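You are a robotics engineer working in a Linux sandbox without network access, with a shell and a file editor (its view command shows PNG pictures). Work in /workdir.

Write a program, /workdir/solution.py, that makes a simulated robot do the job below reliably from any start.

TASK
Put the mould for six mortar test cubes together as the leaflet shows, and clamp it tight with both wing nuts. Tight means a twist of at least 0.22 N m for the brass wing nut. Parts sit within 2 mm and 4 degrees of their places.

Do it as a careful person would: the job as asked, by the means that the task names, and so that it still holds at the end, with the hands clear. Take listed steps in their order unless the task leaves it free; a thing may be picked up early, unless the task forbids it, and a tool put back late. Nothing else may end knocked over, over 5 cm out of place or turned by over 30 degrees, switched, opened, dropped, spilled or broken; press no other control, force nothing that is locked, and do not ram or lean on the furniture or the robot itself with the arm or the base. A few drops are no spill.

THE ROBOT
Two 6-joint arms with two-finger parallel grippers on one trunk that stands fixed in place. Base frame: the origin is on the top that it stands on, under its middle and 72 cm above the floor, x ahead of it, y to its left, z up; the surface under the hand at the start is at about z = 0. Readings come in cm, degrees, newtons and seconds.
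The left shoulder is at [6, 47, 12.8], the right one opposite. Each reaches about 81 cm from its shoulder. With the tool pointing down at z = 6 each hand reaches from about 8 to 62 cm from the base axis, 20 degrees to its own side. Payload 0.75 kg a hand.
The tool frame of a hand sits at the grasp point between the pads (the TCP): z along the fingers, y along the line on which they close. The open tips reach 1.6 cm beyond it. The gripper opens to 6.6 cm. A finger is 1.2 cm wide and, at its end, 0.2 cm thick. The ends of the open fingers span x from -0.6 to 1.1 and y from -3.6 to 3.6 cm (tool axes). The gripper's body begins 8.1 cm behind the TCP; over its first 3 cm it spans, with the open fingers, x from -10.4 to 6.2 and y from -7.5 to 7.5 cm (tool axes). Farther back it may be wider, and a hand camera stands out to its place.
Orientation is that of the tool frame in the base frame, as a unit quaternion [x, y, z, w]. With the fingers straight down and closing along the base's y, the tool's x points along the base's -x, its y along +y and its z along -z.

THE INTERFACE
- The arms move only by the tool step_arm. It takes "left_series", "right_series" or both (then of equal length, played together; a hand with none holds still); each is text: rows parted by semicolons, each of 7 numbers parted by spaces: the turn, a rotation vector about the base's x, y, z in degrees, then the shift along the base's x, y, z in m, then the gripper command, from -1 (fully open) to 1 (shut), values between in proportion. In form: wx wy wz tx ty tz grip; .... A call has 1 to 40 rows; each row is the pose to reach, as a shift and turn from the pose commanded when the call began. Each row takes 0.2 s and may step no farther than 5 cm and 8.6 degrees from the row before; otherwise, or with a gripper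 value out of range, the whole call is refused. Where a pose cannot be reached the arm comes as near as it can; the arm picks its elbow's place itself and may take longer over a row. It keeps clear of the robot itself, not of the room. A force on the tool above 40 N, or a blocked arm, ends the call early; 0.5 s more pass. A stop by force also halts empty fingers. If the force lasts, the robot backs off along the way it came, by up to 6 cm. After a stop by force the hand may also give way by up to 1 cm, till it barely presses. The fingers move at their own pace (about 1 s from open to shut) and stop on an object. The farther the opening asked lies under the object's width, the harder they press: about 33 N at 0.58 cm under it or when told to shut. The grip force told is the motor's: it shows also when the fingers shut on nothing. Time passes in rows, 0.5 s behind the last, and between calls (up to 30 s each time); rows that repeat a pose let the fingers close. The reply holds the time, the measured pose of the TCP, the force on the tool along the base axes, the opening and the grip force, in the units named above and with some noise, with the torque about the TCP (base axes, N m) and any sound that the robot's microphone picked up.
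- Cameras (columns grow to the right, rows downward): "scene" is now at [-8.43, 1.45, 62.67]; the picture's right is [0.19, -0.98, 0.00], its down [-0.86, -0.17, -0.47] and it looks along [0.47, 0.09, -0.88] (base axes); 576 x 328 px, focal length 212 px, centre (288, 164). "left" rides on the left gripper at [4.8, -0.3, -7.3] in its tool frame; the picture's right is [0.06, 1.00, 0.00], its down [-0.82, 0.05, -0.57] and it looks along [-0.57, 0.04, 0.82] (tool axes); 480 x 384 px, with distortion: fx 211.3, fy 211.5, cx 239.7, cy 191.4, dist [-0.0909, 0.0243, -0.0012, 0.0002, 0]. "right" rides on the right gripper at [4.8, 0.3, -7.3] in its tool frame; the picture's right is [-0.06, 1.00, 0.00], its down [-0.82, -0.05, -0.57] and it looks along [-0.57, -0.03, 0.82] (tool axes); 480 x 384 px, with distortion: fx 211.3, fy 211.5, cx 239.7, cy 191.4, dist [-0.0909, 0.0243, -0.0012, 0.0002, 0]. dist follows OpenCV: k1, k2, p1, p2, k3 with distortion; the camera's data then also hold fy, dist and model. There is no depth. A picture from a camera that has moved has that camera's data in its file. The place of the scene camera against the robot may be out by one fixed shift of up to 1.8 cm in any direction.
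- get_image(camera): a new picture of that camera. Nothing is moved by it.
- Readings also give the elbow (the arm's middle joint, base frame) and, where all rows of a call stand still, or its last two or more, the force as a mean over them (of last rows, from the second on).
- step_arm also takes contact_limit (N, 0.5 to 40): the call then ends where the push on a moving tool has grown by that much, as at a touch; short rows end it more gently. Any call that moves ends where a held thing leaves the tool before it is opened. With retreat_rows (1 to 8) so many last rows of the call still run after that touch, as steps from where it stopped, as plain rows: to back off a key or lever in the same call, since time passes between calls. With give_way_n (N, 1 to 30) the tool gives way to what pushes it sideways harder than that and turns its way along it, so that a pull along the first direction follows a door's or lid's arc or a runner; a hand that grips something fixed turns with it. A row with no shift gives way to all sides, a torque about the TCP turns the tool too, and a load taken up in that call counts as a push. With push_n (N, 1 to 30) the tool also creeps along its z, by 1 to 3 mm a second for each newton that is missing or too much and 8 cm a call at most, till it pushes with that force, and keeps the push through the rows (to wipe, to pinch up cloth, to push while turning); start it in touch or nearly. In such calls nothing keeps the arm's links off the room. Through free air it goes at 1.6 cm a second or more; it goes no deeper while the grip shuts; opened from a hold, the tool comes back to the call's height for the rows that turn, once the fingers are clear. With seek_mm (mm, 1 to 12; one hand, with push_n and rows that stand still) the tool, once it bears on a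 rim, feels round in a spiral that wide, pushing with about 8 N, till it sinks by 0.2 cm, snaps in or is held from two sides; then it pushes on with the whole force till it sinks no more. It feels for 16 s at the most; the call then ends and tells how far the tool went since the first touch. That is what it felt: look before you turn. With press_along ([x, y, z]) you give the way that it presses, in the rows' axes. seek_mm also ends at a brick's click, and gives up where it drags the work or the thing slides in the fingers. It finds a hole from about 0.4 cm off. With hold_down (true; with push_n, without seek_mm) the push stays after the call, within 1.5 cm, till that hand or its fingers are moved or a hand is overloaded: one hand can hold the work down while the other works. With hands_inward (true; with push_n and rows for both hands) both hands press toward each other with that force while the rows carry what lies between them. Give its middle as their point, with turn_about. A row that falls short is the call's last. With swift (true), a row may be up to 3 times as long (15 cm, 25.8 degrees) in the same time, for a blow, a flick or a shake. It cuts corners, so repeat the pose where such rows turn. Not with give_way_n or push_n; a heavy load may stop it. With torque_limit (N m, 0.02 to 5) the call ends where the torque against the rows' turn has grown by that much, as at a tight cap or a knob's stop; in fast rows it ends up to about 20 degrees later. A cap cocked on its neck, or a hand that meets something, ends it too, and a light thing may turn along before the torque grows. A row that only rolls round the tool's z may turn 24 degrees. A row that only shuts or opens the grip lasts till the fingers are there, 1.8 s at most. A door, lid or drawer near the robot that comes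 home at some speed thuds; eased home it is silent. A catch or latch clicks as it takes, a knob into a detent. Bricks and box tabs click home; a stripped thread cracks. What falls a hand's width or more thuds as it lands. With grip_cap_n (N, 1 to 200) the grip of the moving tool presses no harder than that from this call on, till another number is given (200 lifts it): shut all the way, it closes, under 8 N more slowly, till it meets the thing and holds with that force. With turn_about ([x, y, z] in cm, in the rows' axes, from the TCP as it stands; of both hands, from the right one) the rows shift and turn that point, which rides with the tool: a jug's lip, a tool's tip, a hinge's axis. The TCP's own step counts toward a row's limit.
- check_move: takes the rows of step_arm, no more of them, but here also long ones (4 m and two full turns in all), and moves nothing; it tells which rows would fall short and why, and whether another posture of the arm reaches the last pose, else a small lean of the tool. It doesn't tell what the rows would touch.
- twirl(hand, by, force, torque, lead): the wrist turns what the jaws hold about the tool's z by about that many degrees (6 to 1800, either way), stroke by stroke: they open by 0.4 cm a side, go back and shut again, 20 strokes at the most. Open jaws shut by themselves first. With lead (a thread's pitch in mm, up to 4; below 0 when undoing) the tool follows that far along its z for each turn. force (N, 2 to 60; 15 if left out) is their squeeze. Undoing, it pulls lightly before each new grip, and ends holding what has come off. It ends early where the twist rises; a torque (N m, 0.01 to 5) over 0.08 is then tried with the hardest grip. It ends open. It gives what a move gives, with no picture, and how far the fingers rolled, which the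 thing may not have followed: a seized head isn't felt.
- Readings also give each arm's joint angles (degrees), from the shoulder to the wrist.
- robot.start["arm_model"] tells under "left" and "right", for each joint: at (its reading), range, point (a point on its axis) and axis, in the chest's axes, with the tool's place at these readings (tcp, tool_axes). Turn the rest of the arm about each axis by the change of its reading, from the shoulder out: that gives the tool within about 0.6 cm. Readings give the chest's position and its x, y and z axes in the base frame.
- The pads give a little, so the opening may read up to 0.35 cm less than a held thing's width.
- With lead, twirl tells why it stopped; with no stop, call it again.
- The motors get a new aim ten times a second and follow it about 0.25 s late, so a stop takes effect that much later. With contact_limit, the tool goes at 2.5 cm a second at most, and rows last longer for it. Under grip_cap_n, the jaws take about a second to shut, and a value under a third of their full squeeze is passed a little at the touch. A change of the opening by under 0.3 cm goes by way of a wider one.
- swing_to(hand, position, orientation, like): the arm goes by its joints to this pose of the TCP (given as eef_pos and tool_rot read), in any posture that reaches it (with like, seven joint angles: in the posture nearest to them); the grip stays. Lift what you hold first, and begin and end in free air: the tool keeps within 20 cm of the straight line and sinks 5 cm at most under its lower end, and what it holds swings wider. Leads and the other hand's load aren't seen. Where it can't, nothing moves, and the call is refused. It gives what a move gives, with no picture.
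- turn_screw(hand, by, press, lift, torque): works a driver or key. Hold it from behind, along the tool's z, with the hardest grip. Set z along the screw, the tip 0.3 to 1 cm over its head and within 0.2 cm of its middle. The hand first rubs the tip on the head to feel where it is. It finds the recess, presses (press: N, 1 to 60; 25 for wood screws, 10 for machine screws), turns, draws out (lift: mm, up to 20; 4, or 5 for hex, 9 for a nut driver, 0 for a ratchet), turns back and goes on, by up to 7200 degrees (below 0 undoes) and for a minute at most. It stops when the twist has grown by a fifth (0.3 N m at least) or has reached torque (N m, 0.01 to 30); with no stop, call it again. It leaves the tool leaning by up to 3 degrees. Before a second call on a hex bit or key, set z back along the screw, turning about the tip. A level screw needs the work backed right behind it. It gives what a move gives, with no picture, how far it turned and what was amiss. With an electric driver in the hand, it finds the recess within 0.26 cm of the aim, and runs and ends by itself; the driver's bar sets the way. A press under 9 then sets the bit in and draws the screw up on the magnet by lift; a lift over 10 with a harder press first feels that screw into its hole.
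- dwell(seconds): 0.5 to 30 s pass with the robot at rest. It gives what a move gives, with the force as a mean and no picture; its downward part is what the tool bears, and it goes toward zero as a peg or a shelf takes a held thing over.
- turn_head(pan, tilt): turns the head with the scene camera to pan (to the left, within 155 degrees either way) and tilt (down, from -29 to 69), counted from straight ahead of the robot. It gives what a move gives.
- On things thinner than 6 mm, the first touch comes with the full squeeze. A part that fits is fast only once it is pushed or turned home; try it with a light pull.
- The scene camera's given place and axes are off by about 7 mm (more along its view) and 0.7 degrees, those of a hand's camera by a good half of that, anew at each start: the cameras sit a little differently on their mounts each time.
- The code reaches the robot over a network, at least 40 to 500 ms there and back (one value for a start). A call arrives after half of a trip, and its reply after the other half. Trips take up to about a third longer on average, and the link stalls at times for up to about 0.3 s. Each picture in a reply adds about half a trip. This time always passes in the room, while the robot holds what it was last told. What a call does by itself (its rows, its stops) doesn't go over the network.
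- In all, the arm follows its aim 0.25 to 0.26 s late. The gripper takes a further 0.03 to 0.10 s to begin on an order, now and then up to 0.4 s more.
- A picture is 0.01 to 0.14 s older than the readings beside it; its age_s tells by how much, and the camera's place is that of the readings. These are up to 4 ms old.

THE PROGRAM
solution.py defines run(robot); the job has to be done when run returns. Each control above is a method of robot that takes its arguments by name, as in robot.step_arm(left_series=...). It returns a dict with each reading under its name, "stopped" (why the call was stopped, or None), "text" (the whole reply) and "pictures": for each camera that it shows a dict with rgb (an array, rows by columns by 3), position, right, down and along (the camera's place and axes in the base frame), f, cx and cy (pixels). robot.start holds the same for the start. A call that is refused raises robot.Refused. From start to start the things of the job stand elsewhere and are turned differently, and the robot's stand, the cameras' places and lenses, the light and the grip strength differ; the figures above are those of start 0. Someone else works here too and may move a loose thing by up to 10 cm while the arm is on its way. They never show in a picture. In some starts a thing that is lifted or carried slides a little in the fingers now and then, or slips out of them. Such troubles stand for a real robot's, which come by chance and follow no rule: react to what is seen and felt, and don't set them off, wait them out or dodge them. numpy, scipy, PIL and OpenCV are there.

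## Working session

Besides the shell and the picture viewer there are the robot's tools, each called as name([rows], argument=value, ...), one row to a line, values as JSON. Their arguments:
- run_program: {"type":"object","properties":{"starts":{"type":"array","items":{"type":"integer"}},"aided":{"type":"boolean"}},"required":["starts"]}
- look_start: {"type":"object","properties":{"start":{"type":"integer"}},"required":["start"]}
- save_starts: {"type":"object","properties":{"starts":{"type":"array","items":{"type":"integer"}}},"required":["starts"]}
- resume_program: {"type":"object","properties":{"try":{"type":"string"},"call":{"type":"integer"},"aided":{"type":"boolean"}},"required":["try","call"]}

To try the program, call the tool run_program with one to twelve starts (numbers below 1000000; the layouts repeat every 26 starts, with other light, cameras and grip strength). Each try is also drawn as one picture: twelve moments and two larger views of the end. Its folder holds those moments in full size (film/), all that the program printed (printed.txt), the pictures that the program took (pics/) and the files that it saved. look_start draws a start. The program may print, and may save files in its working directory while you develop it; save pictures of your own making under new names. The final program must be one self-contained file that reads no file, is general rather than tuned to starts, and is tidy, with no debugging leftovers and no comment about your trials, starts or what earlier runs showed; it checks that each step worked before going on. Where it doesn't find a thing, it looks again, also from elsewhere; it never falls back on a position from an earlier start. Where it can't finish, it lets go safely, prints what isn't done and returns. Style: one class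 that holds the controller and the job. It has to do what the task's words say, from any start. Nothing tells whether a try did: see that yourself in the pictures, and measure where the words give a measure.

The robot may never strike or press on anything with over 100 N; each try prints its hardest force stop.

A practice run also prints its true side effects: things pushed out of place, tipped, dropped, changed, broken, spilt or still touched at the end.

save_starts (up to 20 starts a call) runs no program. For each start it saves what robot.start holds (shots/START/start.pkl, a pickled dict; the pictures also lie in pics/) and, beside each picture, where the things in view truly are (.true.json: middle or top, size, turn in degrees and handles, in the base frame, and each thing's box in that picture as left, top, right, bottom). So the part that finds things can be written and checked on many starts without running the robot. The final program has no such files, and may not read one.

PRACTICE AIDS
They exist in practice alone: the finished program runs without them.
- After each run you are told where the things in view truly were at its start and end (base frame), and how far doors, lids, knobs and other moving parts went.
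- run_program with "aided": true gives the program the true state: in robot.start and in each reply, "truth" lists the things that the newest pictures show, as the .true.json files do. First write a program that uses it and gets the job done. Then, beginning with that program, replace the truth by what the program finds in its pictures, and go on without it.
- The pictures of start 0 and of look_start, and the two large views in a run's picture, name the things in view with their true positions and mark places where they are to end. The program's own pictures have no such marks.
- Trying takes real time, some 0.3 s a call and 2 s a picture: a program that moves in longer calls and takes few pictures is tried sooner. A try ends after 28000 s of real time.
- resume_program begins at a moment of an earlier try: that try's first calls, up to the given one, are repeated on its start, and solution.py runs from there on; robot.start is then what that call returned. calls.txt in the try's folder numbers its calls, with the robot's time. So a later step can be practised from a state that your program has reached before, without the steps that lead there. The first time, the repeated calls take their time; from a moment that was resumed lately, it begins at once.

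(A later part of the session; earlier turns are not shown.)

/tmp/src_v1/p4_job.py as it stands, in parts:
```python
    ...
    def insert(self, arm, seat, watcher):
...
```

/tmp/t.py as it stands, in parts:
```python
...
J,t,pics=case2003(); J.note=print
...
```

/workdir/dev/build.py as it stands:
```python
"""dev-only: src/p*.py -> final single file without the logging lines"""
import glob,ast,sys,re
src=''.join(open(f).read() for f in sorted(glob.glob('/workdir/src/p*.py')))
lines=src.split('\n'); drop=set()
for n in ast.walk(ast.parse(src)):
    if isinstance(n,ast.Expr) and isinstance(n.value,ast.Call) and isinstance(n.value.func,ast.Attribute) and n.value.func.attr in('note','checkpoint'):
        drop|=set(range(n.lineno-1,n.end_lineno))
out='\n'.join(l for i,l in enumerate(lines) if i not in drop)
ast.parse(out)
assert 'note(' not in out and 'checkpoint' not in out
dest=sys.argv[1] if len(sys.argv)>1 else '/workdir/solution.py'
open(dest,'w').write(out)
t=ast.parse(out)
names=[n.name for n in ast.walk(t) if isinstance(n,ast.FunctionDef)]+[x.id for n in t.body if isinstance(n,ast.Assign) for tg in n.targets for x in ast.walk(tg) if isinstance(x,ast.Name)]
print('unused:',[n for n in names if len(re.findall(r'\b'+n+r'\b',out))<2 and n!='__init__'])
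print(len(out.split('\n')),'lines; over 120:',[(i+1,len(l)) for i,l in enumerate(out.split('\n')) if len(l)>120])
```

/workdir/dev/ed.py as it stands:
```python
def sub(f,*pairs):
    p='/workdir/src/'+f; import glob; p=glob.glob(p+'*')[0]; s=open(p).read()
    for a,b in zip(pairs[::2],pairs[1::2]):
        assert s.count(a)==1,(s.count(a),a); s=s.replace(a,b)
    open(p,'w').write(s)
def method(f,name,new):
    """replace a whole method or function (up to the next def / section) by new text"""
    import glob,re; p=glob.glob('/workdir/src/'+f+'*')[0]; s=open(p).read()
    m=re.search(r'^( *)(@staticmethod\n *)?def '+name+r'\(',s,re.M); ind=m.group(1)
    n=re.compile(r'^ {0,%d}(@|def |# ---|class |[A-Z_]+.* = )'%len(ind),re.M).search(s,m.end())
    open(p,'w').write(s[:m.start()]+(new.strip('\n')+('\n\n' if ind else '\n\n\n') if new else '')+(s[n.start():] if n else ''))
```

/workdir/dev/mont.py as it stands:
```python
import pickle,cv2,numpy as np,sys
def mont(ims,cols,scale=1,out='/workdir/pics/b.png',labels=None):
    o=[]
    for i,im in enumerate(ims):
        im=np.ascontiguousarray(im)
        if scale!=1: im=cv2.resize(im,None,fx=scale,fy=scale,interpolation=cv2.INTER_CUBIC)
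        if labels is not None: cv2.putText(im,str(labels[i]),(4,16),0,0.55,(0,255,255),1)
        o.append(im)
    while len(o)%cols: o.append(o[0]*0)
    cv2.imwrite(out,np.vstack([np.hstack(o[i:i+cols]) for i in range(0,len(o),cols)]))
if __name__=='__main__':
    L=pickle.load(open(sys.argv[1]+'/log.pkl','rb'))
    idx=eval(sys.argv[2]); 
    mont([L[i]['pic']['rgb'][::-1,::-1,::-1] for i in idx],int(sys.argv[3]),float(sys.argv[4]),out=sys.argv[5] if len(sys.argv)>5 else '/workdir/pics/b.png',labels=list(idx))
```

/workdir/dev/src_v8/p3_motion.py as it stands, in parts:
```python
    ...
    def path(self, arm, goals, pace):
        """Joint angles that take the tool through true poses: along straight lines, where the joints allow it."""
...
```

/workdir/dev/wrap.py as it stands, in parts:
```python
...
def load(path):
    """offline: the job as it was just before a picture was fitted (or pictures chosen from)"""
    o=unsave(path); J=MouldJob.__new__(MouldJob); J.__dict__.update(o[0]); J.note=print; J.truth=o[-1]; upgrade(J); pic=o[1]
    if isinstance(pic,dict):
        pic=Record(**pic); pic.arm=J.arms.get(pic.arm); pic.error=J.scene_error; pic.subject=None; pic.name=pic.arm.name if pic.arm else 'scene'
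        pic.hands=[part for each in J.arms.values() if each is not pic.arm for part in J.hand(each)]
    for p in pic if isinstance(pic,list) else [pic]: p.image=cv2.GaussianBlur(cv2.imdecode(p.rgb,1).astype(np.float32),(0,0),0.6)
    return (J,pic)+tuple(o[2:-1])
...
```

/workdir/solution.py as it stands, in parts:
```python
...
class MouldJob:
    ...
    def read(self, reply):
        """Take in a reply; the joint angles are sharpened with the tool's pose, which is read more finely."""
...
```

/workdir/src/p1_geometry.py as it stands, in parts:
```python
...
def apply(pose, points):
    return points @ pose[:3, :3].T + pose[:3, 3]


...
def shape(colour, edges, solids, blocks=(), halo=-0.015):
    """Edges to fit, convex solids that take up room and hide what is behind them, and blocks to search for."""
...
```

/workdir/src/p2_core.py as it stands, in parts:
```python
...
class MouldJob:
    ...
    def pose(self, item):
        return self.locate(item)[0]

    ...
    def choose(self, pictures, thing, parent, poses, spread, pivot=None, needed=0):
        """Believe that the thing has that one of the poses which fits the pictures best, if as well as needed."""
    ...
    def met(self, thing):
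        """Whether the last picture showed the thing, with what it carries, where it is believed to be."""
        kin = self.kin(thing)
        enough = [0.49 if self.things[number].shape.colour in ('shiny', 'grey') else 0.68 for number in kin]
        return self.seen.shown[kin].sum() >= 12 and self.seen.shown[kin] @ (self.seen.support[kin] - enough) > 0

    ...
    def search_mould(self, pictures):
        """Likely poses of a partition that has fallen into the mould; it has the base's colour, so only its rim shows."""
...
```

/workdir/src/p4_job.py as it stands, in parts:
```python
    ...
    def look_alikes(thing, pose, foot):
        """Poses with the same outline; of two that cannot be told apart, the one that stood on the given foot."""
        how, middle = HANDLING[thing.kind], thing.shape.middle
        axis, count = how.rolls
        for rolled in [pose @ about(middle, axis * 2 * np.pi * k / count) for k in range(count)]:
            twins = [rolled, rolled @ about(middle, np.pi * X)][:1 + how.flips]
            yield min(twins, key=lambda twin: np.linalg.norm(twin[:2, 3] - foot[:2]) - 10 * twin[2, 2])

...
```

```bash
cd /workdir; grep -n "def " src/p2_core.py; sed -n '/def stray_edges/,/def climb/p' src/p2_core.py
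```

```text
17:def new_grip(pose, width, pad=PAD, cost=0.0):
22:def handling(body, pinches, height, leans, pad=PAD, **rest):
61:    def __init__(self, robot):
74:    def more_state(self, spread):
80:    def new_arm(self, name, side):
94:    def read(self, reply):
106:    def linked(self, pose, jacobian, span):
112:    def locate(self, item):
124:    def pose(self, item):
127:    def locate_camera(self, picture):
133:    def new_thing(self, kind, parent, pose, spread):
140:    def put(self, thing, parent, pose, spread, pivot=None):
147:    def lose(self, thing):
155:    def doubt(self, span, spread, axes=np.eye(3)):
159:    def all_of(self, kind):
164:    def snap(self, arm=None):
188:    def age_wobble(self, arm):
199:    def on_bench(points):
202:    def hand(self, arm):
206:    def marks(self, picture, with_fingers=False):
260:    def family(self, owner):
265:    def lock_on(self, picture, marks, reach):
293:    def match(self, picture, start, with_fingers):
322:    def fit(self, picture, thing=None, with_fingers=False):
333:    def look(self, arm, thing=None, with_fingers=False):
338:    def keep(self, picture, thing):
344:    def choose(self, pictures, thing, parent, poses, spread, pivot=None, needed=0):
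367:    def can_rest(self, thing):
376:    def kin(self, thing):
380:    def met(self, thing):
386:    def view_for(self, picture, kind, tops_only):
409:    def seeds(self, views, height, near):
424:    def climb(self, body, rotations, centres, judge, aloft, tumbled):
444:    def search(self, pictures, kind, near=None, tumbled=False):
457:        def judge(rotations, origins, _):
466:    def stray_edges(self, picture):
482:    def search_mould(self, pictures):
487:        def judge(rotations, origins, step):
    def stray_edges(self, picture):
        """A picture's camera, and the sharp edges in the mould that nothing explains, as vectors at twice their angle."""
        logs, camera = np.log(picture.image + 25), self.locate_camera(picture)[0]
        squares = ((cv2.Sobel(logs, -1, 1, 0) * 1j - cv2.Sobel(logs, -1, 0, 1)) ** 2).sum(-1)
        slope, unknown = np.sqrt(np.abs(squares)), np.zeros(squares.shape, np.uint8)
        mould = apply(self.pose(self.plate), np.r_[block(8, 13.3, PLATE_TOP, PLATE_TOP), block(WALL_X, 12, 6, 1)])
        for points in [mould] + [apply(pose, body.cloud) for body, pose, _ in picture.hands[-2:]]:
            seen = apply(inverse(camera), points).clip((-99, -99, 1))
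            cv2.fillConvexPoly(unknown, outline_of(picture.lens, seen), int(points is mould))
        columns, rows = self.marks(Record(**{**vars(picture), 'subject': None})).pixel.round().astype(int).T
        unknown[rows, columns] = 0
        grey = cv2.dilate(likeness('grey', picture.image, picture.table), np.ones((3, 3)))
        sharp = ramp(slope - cv2.GaussianBlur(slope, (0, 0), 2.5), 0.05, 0.25) * cv2.erode(unknown, np.ones((5, 5)))
        edges = unit(np.dstack([squares.real, squares.imag])) * (sharp * grey)[..., None]
        return Record(lens=picture.lens, camera=camera, edges=edges)

    def search_mould(self, pictures):
        """Likely poses of a partition that has fallen into the mould; it has the base's colour, so only its rim shows."""
        views, plate, found = [self.stray_edges(picture) for picture in pictures], self.pose(self.plate), []
        core = np.array(list(product(np.linspace(-2.4, 2.4, 5), [0], np.linspace(0.3, 4.7, 5))))

        def judge(rotations, origins, step):
            points = (core @ np.swapaxes(rotations, 1, 2) + origins[:, None]).reshape(-1, 3)
            free = (np.abs(apply(inverse(plate), points)) < (7, 15, 9)).all(1)
            free &= clearances(points, self.standing(), 0) > -0.05
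            return (np.mean([rim_cover(view, rotations, origins, 2.5 + 3 * step) for view in views], 0)
                    + (free.reshape(len(origins), -1).mean(1) - 1) / (1 + 2 * step))

        for x, y in product((-WALL_X / 2, WALL_X / 2), GROOVES):
            angles = np.c_[self.random.uniform(-np.pi, np.pi, (6000, 2)), 0.1 * self.random.standard_cauchy(6000)]
            centres = apply(plate, self.random.uniform((x - 2, y - 3, 1), (x + 2, y + 3, 5), (6000, 3)))
            turns = Rotation.from_euler('ZXY', angles).as_matrix()
            found += self.climb(SHAPES['partition'], turns, centres, judge, aloft=True, tumbled=True)[:1]
        return sorted(found, key=lambda each: -each[0])
```

```bash
cd /workdir; cat /tmp/t.py; cat dev/scene.py | head -60; sed -n '/def fill/,/def /p' src/p4_job.py; cat /tmp/m.py; sed -n '/    def find(/,/    def [a-z_]*(self/p' src/p4_job.py
```

```text
import sys; sys.path.insert(0,'/workdir/dev')
from scene import *
J,t,pics=case2003(); J.note=print
for k in range(6):
    t0=time.time(); f=J.search_mould(pics)[:4]
    print([np.r_[s,apply(p,t.shape.middle),np.degrees(np.arccos(abs(p[2,1])))] for s,p in f],time.time()-t0)
half=t.shape.half; spread = np.r_[0.3, 0.3, 0.3, 0.25 / np.sqrt(half @ half - half ** 2)]
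J.choose(pics,t,None,[q for s,p in f for q in J.look_alikes(t,p,np.zeros(3))],spread); print(apply(J.pose(t),t.shape.middle),J.pose(t)[2,:3],J.seen.shown[t.number])
draw(J,pics)
J.robot.n=245
for a in J.arms.values(): a.aim=a.joints
seats=[seat for y in GROOVES[2:] for seat in both_ways(3.1, y, PLATE_TOP)]
t0=time.time(); r=J.route(t,seats); print(time.time()-t0)
if r:
    for h in r: print(h.arm.name,tilt_of(h.pose@h.grip.pose),h.grip.width,h.seating,h.margin,(h.pose@h.grip.pose)[:3,3])
"""offline belief for a moment of a built run, from its true end places and its pictures"""
import sys,json; sys.path.insert(0,'/workdir/dev')
from wrap import *
from mont import mont
class Fake:
    class Refused(Exception): pass
    def __init__(s,run,layout): s.run=run; s.start=pickle.load(open(f'/workdir/shots/{layout}/start.pkl','rb')); s.n=0
    def get_image(s,camera):
        f=f'/workdir/runs/{s.run}/pics/{s.n:03d}_{camera}'; d=json.load(open(f+'.json')); d['rgb']=cv2.imread(f+'.png')[...,::-1]
        return {'pictures':{camera:d}}
    def check_move(s,**k): return {'text':''}
def build(run,layout,plate,parts):
    R=Fake(run,layout); J=MouldJob(R); J.note=lambda *a:None
    J.plate=J.new_thing('plate',None,level(plate[0],plate[1],0,(plate[2]+90)*DEG),ON_TABLE/50)
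    J.rack=J.new_thing('rack',None,level(plate[0],plate[1]-25,0),ON_TABLE/50)
    for kind,pose in parts: J.new_thing(kind,J.plate,pose,SEATED).waits=False
    return J
WALLS=[('middle wall',level(0,0,1)),('outer wall',level(-6.2,0,1)),('outer wall',level(6.2,0,1,np.pi))]
def shots(J,thing,ns,side):
    arm=J.arms[side]; out=[]; thing.lost=True
    for rep in range(2):
        for n in ns:
            J.robot.n=n; d=J.robot.get_image(side)['pictures'][side]; arm.joints=usual_joints(arm,camera_frame(d)@inverse(arm.mount)); arm.opening=6.6
            o=J.other(arm); o.joints=usual_joints(o,hand_at((25,22*o.side,34),0))
            p=J.look(arm,J.plate); p.name=side; p.n=n
            if rep: print(n,J.met(J.plate),J.seen.support.round(2)); out.append(J.keep(p,thing))
    return out
def case2003():
    J=build('037_start2003',1,(20.7,-1.4,-90),WALLS+[('partition',level(3.1,y,1)) for y in GROOVES[:2]])
    t=J.new_thing('partition',None,level(),ON_TABLE); return J,t,shots(J,t,(247,250,252),'left')
def case5342(ns):
    J=build('037_start5342',12,(25.1,-.5,-86.5),WALLS+[('partition',level(x,y,1)) for y in GROOVES for x in (3.1,-3.1)]+[('yoke',level(0,y,5.2)) for y in (10.8,-10.8)])
    t=J.new_thing('nut',None,level(),ON_TABLE); return J,t,shots(J,t,ns,'right')
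def draw(J,pics,cols=3,scale=.6):
    mont([overlay(globals(),J,p,3)[250:1000,350:1100].copy() for p in pics],cols,scale)
    def fill(self, kind, *rows):
        """Put a part of a kind into each seat, row by row; an attempt begins anew where a part goes astray."""
        things = self.all_of(kind)
        for _ in range(2 * len(things) + 16):
            used = [thing.seat for thing in things if not thing.waits]
            left = [[seat for seat in row if all(np.abs(seat - each)[:3, 3].max() > 1 for each in used)] for row in rows]
            seats = next(filter(None, left), None)
            if seats is None:
                return
            with suppress(InterruptedError):
                self.find_lost(seats)
                self.mount(min((thing for thing in things if thing.waits), key=lambda thing: thing.rank), seats)
        raise RuntimeError(f'no {kind} gets into its place, after many attempts')

    def prepare(self):
J.screw_down=lambda hold,seat: J.let_go(hold.arm,J.plate,seat,SEATED)
J.prepare(); J.fit_walls(); J.fit_partitions(); J.fit_yokes(); J.fit_nuts(); J.withdraw()
    def find(self, thing, likely):
        """Look for a part that has been moved or has fallen; it may lie in any way. Tells the arm that saw it."""
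        kind, last, middle = thing.kind, self.pose(thing), thing.shape.middle
        visited, under = [], apply(last, middle) * (1, 1, 0) + 2 * Z
        for needed, picture in zip((0.66, 0.66, 0), self.overviews()):
            self.fit(picture)
            leads = [(score, apply(pose, middle)) for score, pose in self.search([picture], kind, tumbled=True)[:6]]
            leads = [lead for lead in leads if clearances(lead[1][None], [(TRUNK, SAME)]) > 1] + [(0.55, under)]
            leads += [(0.45, apply(self.pose(self.plate), np.array([0, y, 2]))) for y in (-5, 5)]
            leads.sort(key=lambda lead: np.linalg.norm(lead[1] - under) / 50 - lead[0])
            self.note('leads', [np.r_[score, centre] for score, centre in leads])
            visited = visited if needed else []
            fresh = (centre for _, centre in leads if all(np.linalg.norm(centre - place) > 5 for place in visited))
            for centre in islice(fresh, 3):
                visited.append(centre)
                pictures = self.look_round(thing, centre)
                if self.make_out(pictures, thing, centre, last, likely) > needed:
                    self.lay_flat(pictures, thing)
                    self.note('flat?', self.seen.support[thing.number], self.pose(thing)[:3].ravel())
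                    return self.nearest_arm(centre)
                thing.lost = True
        raise RuntimeError(f'the {kind} cannot be found')

    def find_lost(self, seats):
```

```bash
cd /workdir; cp -r src dev/src_v9; cat > /tmp/e.py <<'E'
from ed import *
sub('p2','''"""A picture's camera, and the sharp edges in the mould that nothing explains, as vectors at twice their angle."""''','''"""A picture's camera, and the unexplained sharp edges in the mould, as vectors at twice their angle."""''')
sub('p2','''"""Likely poses of a partition that has fallen into the mould; it has the base's colour, so only its rim shows."""''','''"""Likely poses of a partition fallen into the mould; it has the base's colour, so only its rim shows."""''')
sub('p4','''            used = [thing.seat for thing in things if not thing.waits]
            left = [[seat for seat in row if all(np.abs(seat - each)[:3, 3].max() > 1 for each in used)] for row in rows]
''','''            used = [thing.seat[:3, 3] for thing in things if not thing.waits]
            left = [[seat for seat in row if all(np.abs(seat[:3, 3] - at).max() > 1 for at in used)] for row in rows]
''')
E
PYTHONPATH=dev python3 /tmp/e.py; python3 dev/build.py; grep -n "def load" -A22 dev/wrap.py; sed -n '/    def make_out(/,/    def find(/p' src/p4_job.py; sed -n '/    def climb(/,/    def search(/p' src/p2_core.py;  sed -n '/    def can_rest(/,/    def kin(/p' src/p2_core.py; ls runs/040_start1/ov/*c.pkl; cat dev/incell.py | head -40
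```

```text
unused: []
2093 lines; over 120: []
100:def load(path):
101-    """offline: the job as it was just before a picture was fitted (or pictures chosen from)"""
102-    o=unsave(path); J=MouldJob.__new__(MouldJob); J.__dict__.update(o[0]); J.note=print; J.truth=o[-1]; upgrade(J); pic=o[1]
103-    if isinstance(pic,dict):
104-        pic=Record(**pic); pic.arm=J.arms.get(pic.arm); pic.error=J.scene_error; pic.subject=None; pic.name=pic.arm.name if pic.arm else 'scene'
105-        pic.hands=[part for each in J.arms.values() if each is not pic.arm for part in J.hand(each)]
106-    for p in pic if isinstance(pic,list) else [pic]: p.image=cv2.GaussianBlur(cv2.imdecode(p.rgb,1).astype(np.float32),(0,0),0.6)
107-    return (J,pic)+tuple(o[2:-1])
108-def which_start(): return int(os.getcwd().split('start')[-1]) if 'start' in os.getcwd() else os.getcwd()
109-def which(robot):
110-    for n in range(40):
111-        s=pickle.load(open(f'/workdir/shots/{n}/start.pkl','rb'))
112-        if np.abs(np.array(s['pictures']['scene']['position'])-robot.start['pictures']['scene']['position']).max()<.02: return n
    def make_out(self, pictures, thing, centre, last, likely):
        """Believe in the pose, likely or not, in which pictures of a place show a lost part best; tells how well."""
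        poses, middle, half = list(likely), thing.shape.middle, thing.shape.half
        searches = [self.search(pictures, thing.kind, centre, tumbled)[:2 + 2 * tumbled] for tumbled in (True, False)]
        if thing.kind == 'partition' and np.linalg.norm(centre - self.pose(self.plate)[:3, 3]) < 15:
            searches.append(self.search_mould(pictures)[:4])
        for found in searches:
            self.note('found', [np.r_[score, apply(pose, thing.shape.middle)] for score, pose in found])
            poses += [pose for score, rough in found if score > 0.6 * found[0][0]
                      for pose in self.look_alikes(thing, rough, last[:3, 3])]
        spread = np.r_[0.3, 0.3, 0.3, 0.25 / np.sqrt(half @ half - half ** 2)]
        for _ in range(3):
            self.choose(pictures, thing, None, poses, spread)
            self.note('chosen', self.met(thing), self.seen.support[thing.number], self.pose(thing)[:3].ravel())
            if not 0.35 < self.seen.support[thing.number] < 0.76:
                break
            steps = self.random.normal(size=(16, 6)) * spread * np.linspace(0, 3, 16)[:, None]
            poses = [self.pose(thing) @ level(*middle) @ nudge(step) @ level(*-middle) for step in steps]
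        return self.seen.support[thing.number] * self.met(thing)

    def find(self, thing, likely):
    def climb(self, body, rotations, centres, judge, aloft, tumbled):
        """Improve the best of many poses in ever smaller random steps; gives them with their scores, best first."""
        levers = np.sqrt((body.half ** 2).sum() - body.half ** 2)
        steps = (1.5, 1.0, 0.6, 0.4, 0.25, 0.15)
        for step in (*np.repeat(steps, 1 + aloft), 0):
            lowest = (rotations[:, 2] @ (body.corners - body.middle).T).min(1)
            centres[:, 2] = np.maximum(centres[:, 2] * aloft, -lowest)
            origins = centres - rotations @ body.middle
            scores = judge(rotations, origins, step)
            extents = (rotations * body.half @ np.swapaxes(rotations, 1, 2)).reshape(-1, 9)
            best = distinct(scores * self.on_bench(centres), np.c_[centres, extents * aloft],
                            np.median(body.half) / 2 if aloft else 2.2)
            found = [(scores[i], frame(rotations[i], origins[i])) for i in best]
            jitter = self.random.normal(size=(100 * len(best), 6)) * step
            jitter[:len(best)] = 0
            centres, rotations = np.tile(centres[best], (100, 1)) + jitter[:, :3], np.tile(rotations[best], (100, 1, 1))
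            yaws, turns = jitter[:, 5:] * rotations[:, 2] * 1.5 / body.half.max(), jitter[:, 3:] / levers
            rotations = rotations @ Rotation.from_rotvec(turns if aloft and tumbled else yaws).as_matrix()
        return found

    def search(self, pictures, kind, near=None, tumbled=False):
    def can_rest(self, thing):
        """Whether a thing can be where it is believed to be: on something, in nothing, and not in a twin's place."""
        body, pose, others = thing.shape, self.pose(thing), self.standing(but=thing)
        core = apply(pose, body.cloud - (body.cloud - body.middle).clip(-0.3, 0.3))
        twins = [apply(place, body.middle) for other, place in others if other is body]
        return (min(core[:, 2].min(), *clearances(core, [each for each in others if each[0] is not body])) > -0.12
                and min(core[:, 2].min() - 0.3, room([(body, pose)], others)) < 0.5
                and all(np.linalg.norm(twin - apply(pose, body.middle)) > 0.6 for twin in twins))

    def kin(self, thing):
runs/040_start1/ov/0056c.pkl
runs/040_start1/ov/0087c.pkl
runs/040_start1/ov/0122c.pkl
runs/040_start1/ov/0156c.pkl
runs/040_start1/ov/0181c.pkl
runs/040_start1/ov/0191c.pkl
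runs/040_start1/ov/0198c.pkl
runs/040_start1/ov/0208c.pkl
runs/040_start1/ov/0218c.pkl
runs/040_start1/ov/0225c.pkl
runs/040_start1/ov/0232c.pkl
runs/040_start1/ov/0246c.pkl
runs/040_start1/ov/0257c.pkl
runs/040_start1/ov/0286c.pkl
runs/040_start1/ov/0298c.pkl
runs/040_start1/ov/0303c.pkl
runs/040_start1/ov/0312c.pkl
runs/040_start1/ov/0317c.pkl
"""coverage: can things that fell into the mould be gripped?"""
import sys; sys.path.insert(0,'/workdir/dev')
from mock import *
def setup(n,parts,yokes=False):
    b,J=make(n); J.prepare()
    W=J.all_of('middle wall')+J.all_of('outer wall')
    for t,p in zip(W,[level(0,0,1),level(-6.2,0,1),level(6.2,0,1,np.pi)]): J.put(t,J.plate,p,SEATED); t.waits=False
    for t,p in zip(J.all_of('partition'),parts): J.put(t,J.plate,level(*p,1),SEATED); t.waits=False
    for t,y in zip(J.all_of('yoke'),(10.8,-10.8)) if yokes else (): J.put(t,J.plate,level(0,y,5.2),SEATED); t.waits=False
    return J
def rest(shape,R,x,y):
    T=frame(R)@level(*-shape.middle); return level(x,y,1-apply(T,shape.corners)[:,2].min())@T
def grips(J,t,margin):
    how,pose=HANDLING[t.kind],J.pose(t)
    H=J.holds(t,[pose],J.grips_off_the_ground(t,pose,how.usual+how.other),margin)
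    return next((h for h, in J.free_routes([h] for h in H)),None)
if __name__=='__main__':
  if sys.argv[1]=='p':
    J=setup(1,[(3.1,-8.4),(3.1,-2.8)]); t=J.all_of('partition')[2]
    seats=[seat for y in GROOVES[2:] for seat in both_ways(3.1, y, PLATE_TOP)]
    for name,R,x in [('wedge31',turn(31*DEG*Y)@turn(np.pi/2*X),3.1),('wedge-31',turn(-31*DEG*Y)@turn(np.pi/2*X),3.1),('flat14',turn(14*DEG*Y)@turn(np.pi/2*Z)@turn(np.pi/2*X),3.1),('flat0',turn(np.pi/2*Z)@turn(np.pi/2*X),3.1),('lean70',turn(70*DEG*Y)@turn(np.pi/2*X),1.85),('diag',turn(33*DEG*Z),3.1)]:
        out=[]
        for y in (0.3,1.3,2.3,3.3,5,8):
            J.put(t,None,J.pose(J.plate)@rest(t.shape,R,x,y),SEATED); r=J.route(t,seats)
            out.append('%.1f/%.2f/%s'%(r[0].grip.width,r[0].margin,'S' if r[1].seating else 'T') if r else '-')
        print(name,out,flush=True)
  else:
    J=setup(1,[(x,y) for x in (3.1,-3.1) for y in GROOVES],True); t=J.all_of('nut')[0]; P=J.all_of('partition'); rng=np.random.default_rng(1); res=[]
    while len(res)<int(sys.argv[2]):
        tilt=rng.choice([0,105,105,105]); R=turn(rng.uniform(0,7)*Z)@turn(tilt*DEG*X); c=np.array([rng.choice([3.1,-3.1]),rng.choice([-5.6,0,5.6])])
        for p in P: p.lost=False
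        J.put(t,None,J.pose(J.plate)@rest(t.shape,R,*(c+rng.uniform(-1.7,1.7,2))),SEATED)
        if room([(t.shape,J.pose(t))],J.standing(but=t))<-.02: continue
        near=sorted(P,key=lambda p:np.linalg.norm(apply(J.pose(p),p.shape.middle)-apply(J.pose(t),t.shape.middle)))[:2]; o=[]
        for out in ([],near[:1],near[1:],near):
            for p in P: p.lost=any(p is q for q in out)
            o.append(int(grips(J,t,-.05) is not None))
        res.append(o); print(tilt,o,flush=True)
    print(np.mean(res,0))
```

```bash
cd /workdir; cat > /tmp/t2.py <<'E'
import sys; sys.path.insert(0,'/workdir/dev')
from scene import *
o=load('/workdir/runs/040_start1/ov/0191c.pkl'); J,pics=o[0],o[1]; print(len(o),[type(x) for x in o[2:]])
print([ (t.get('name'),t.get('middle')) for t in J.truth if 'art' in str(t.get('name'))] if isinstance(J.truth,list) else J.truth)
t=o[2]; t.lost=True
for k in range(3):
    t0=time.time(); f=J.search_mould(pics)[:4]
    print([np.r_[s,apply(p,t.shape.middle),np.degrees(np.arccos(abs(p[2,1])))].round(2).tolist() for s,p in f],time.time()-t0)
half=t.shape.half; spread = np.r_[0.3, 0.3, 0.3, 0.25 / np.sqrt(half @ half - half ** 2)]
J.note=lambda *a:None
J.choose(pics,t,None,[q for s,p in f for q in J.look_alikes(t,p,np.zeros(3))],spread); print(apply(J.pose(t),t.shape.middle),J.pose(t)[2,:3],J.seen.support[t.number],J.met(t))
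E
cat > /tmp/e.py <<'E'
from ed import *
sub('p2','< (7, 15, 9)).all(1)','< (7, 15, 11)).all(1)')
sub('p2','(x + 2, y + 3, 5), (6000, 3)))','(x + 2, y + 3, 7.5), (9000, 3)))')
sub('p2','(6000, 2)), 0.1 * self.random.standard_cauchy(6000)]','(9000, 2)), 0.15 * self.random.standard_cauchy(9000)]')
E
PYTHONPATH=dev python3 /tmp/e.py; (timeout 100 python3 /tmp/t2.py 2>&1 | tail -12 | cut -c1-900) & (timeout 100 python3 /tmp/t.py 2>&1 | tail -14 | cut -c1-400 > /tmp/t.out); wait; cat /tmp/t.out
```

```text
4 [<class 'types.SimpleNamespace'>, <class 'tuple'>]
[('mould partition', None), ('mould partition', None), ('mould partition', None), ('mould partition', None), ('mould partition', None), ('mould partition', None), ('mould partition', None), ('mould partition', None)]
[[0.53, 24.15, -7.17, 7.04, 31.44], [0.53, 24.11, -7.15, 7.18, 34.91], [0.53, 23.91, -6.59, 6.25, 8.06], [0.52, 24.07, -7.2, 7.56, 40.77]] 7.751577138900757
[[0.54, 23.93, -6.55, 6.1, 3.84], [0.54, 24.2, -7.18, 7.13, 34.84], [0.54, 23.97, -6.57, 6.06, 6.11], [0.53, 24.12, -7.21, 7.21, 35.24]] 9.145721197128296
[[0.54, 23.99, -6.55, 6.04, 6.05], [0.54, 23.96, -6.53, 5.86, 3.15], [0.54, 24.01, -6.57, 5.96, 0.13], [0.54, 23.69, -4.84, 7.05, 86.97]] 8.509019136428833
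[23.85 -4.91  7.08] [ 0.75 -0.00  0.66] 0.8366259029128629 True
247 True [0.87 0.00 0.88 0.87 0.88 0.00 0.85 0.00 0.00]
250 True [0.61 0.00 0.76 0.86 0.86 0.76 0.70 0.00 0.00]
252 True [0.64 0.00 0.74 0.83 0.83 0.85 0.65 0.00 0.00]
[array([ 0.57, 23.56,  2.03,  2.65, 29.54]), array([ 0.56, 23.61,  2.06,  2.66, 34.89]), array([ 0.56, 23.48,  1.94,  2.51, 23.43]), array([ 0.52, 23.81, -2.63,  8.34, 65.48])] 6.5228166580200195
[array([ 0.56, 23.53,  2.03,  2.73, 31.40]), array([ 0.56, 23.57,  2.00,  2.49, 24.43]), array([ 0.55, 23.42,  1.86,  2.51, 27.39]), array([ 0.55, 23.57,  2.07,  2.79, 27.43])] 7.1757848262786865
[array([ 0.57, 23.58,  2.07,  2.67, 32.31]), array([ 0.57, 23.55,  2.01,  2.60, 27.70]), array([ 0.57, 23.57,  1.97,  2.55, 28.85]), array([ 0.55, 23.58,  2.03,  2.83, 24.12])] 6.9588303565979
[array([ 0.57, 23.59,  1.99,  2.51, 30.60]), array([ 0.56, 23.55,  2.09,  2.73, 27.13]), array([ 0.55, 23.58,  2.02,  2.83, 24.20]), array([ 0.53, 24.54, -2.44,  8.47, 62.19])] 6.609556674957275
[array([ 0.57, 23.60,  2.09,  2.59, 30.50]), array([ 0.57, 23.60,  2.00,  2.59, 26.89]), array([ 0.56, 23.51,  2.00,  2.76, 25.45]), array([ 0.54, 24.74, -2.58,  8.45, 63.17])] 6.7407262325286865
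[array([ 0.57, 23.57,  2.06,  2.65, 31.09]), array([ 0.57, 23.65,  2.00,  2.56, 31.02]), array([ 0.57, 23.66,  2.07,  2.66, 32.25]), array([ 0.56, 23.43,  1.97,  2.54, 25.82])] 6.651263952255249
choose partition [4 2 4 2 4 1 4 2 4 1 4 2 2 4 2 4] 0.8494564229934752 0.0
[23.82  2.01  2.49] [-0.49  0.87 -0.00] 110
2.6242220401763916
right 4.349697184498985 5.0 False 0.2 [22.81  2.03  4.35]
left 4.999986455210365 0.6 True 0.2 [24.74  1.41  5.92]
```

```bash
cd /workdir; cat > /tmp/t3.py <<'E'
import sys; sys.path.insert(0,'/workdir/dev')
from scene import *
o=load('/workdir/runs/040_start1/ov/0191c.pkl'); J=o[0]
for t in J.truth:
    if 'art' in t['name']: print({k:v for k,v in t.items() if k not in('box','name')})
E
python3 /tmp/t3.py | cut -c1-220; python3 dev/build.py; cp solution.py dev/final_c.py; timeout 200 python3 dev/mock.py '[0,7]' "$(cat /tmp/m.py)" 2>&1 | tail -5 | cut -c1-200; python3 -c "import ast;ast.parse(open('solution.py').read())"; grep -n "note(" solution.py | head
```

```text
{'centre': [19.2, -18.7, 2.9], 'size': [0.6, 5.5, 5.0], 'yaw': -90.0, 'tilt': 0, 'foot_top_z': [0.4, 5.4]}
{'centre': [19.2, -22.9, 2.9], 'size': [0.6, 5.5, 5.0], 'yaw': -90.0, 'tilt': 0, 'foot_top_z': [0.4, 5.4]}
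{'centre': [23.4, -5.3, 7.1], 'size': [0.6, 5.5, 5.0], 'yaw': -89.0, 'tilt': 49, 'foot_top_z': [3.4, 10.8]}
{'centre': [23.9, -9.7, 3.5], 'size': [0.6, 5.5, 5.0], 'yaw': -90.0, 'tilt': 0, 'foot_top_z': [1.0, 6.0]}
{'centre': [27.8, -18.7, 2.9], 'size': [0.6, 5.5, 5.0], 'yaw': -90.0, 'tilt': 0, 'foot_top_z': [0.4, 5.4]}
{'centre': [27.8, -22.9, 2.9], 'size': [0.6, 5.5, 5.0], 'yaw': -90.0, 'tilt': 0, 'foot_top_z': [0.4, 5.4]}
{'centre': [27.8, -27.1, 2.9], 'size': [0.6, 5.5, 5.0], 'yaw': -90.0, 'tilt': 0, 'foot_top_z': [0.4, 5.4]}
{'centre': [27.8, -31.3, 2.9], 'size': [0.6, 5.5, 5.0], 'yaw': -90.0, 'tilt': 0, 'foot_top_z': [0.4, 5.4]}
unused: []
2093 lines; over 120: []
0 | c313 | k57 | t1060 | cpu12 | l0 l0 l0 r0 r9 r24 l21 r0 r0 r15 r30 r10 r0>14,0 l0 l0 l15*>14,-0 r0
7 | c312 | k0 | t1059 | cpu8 | l0 l0 l10 r0 r0 r12 r27 r0 r0 r6 r21 r0 r0>16,0 l0 l0 l0>18,0 r0
```

```bash
cd /workdir; cmp solution.py dev/final_c.py && echo same
```

```text
same
```

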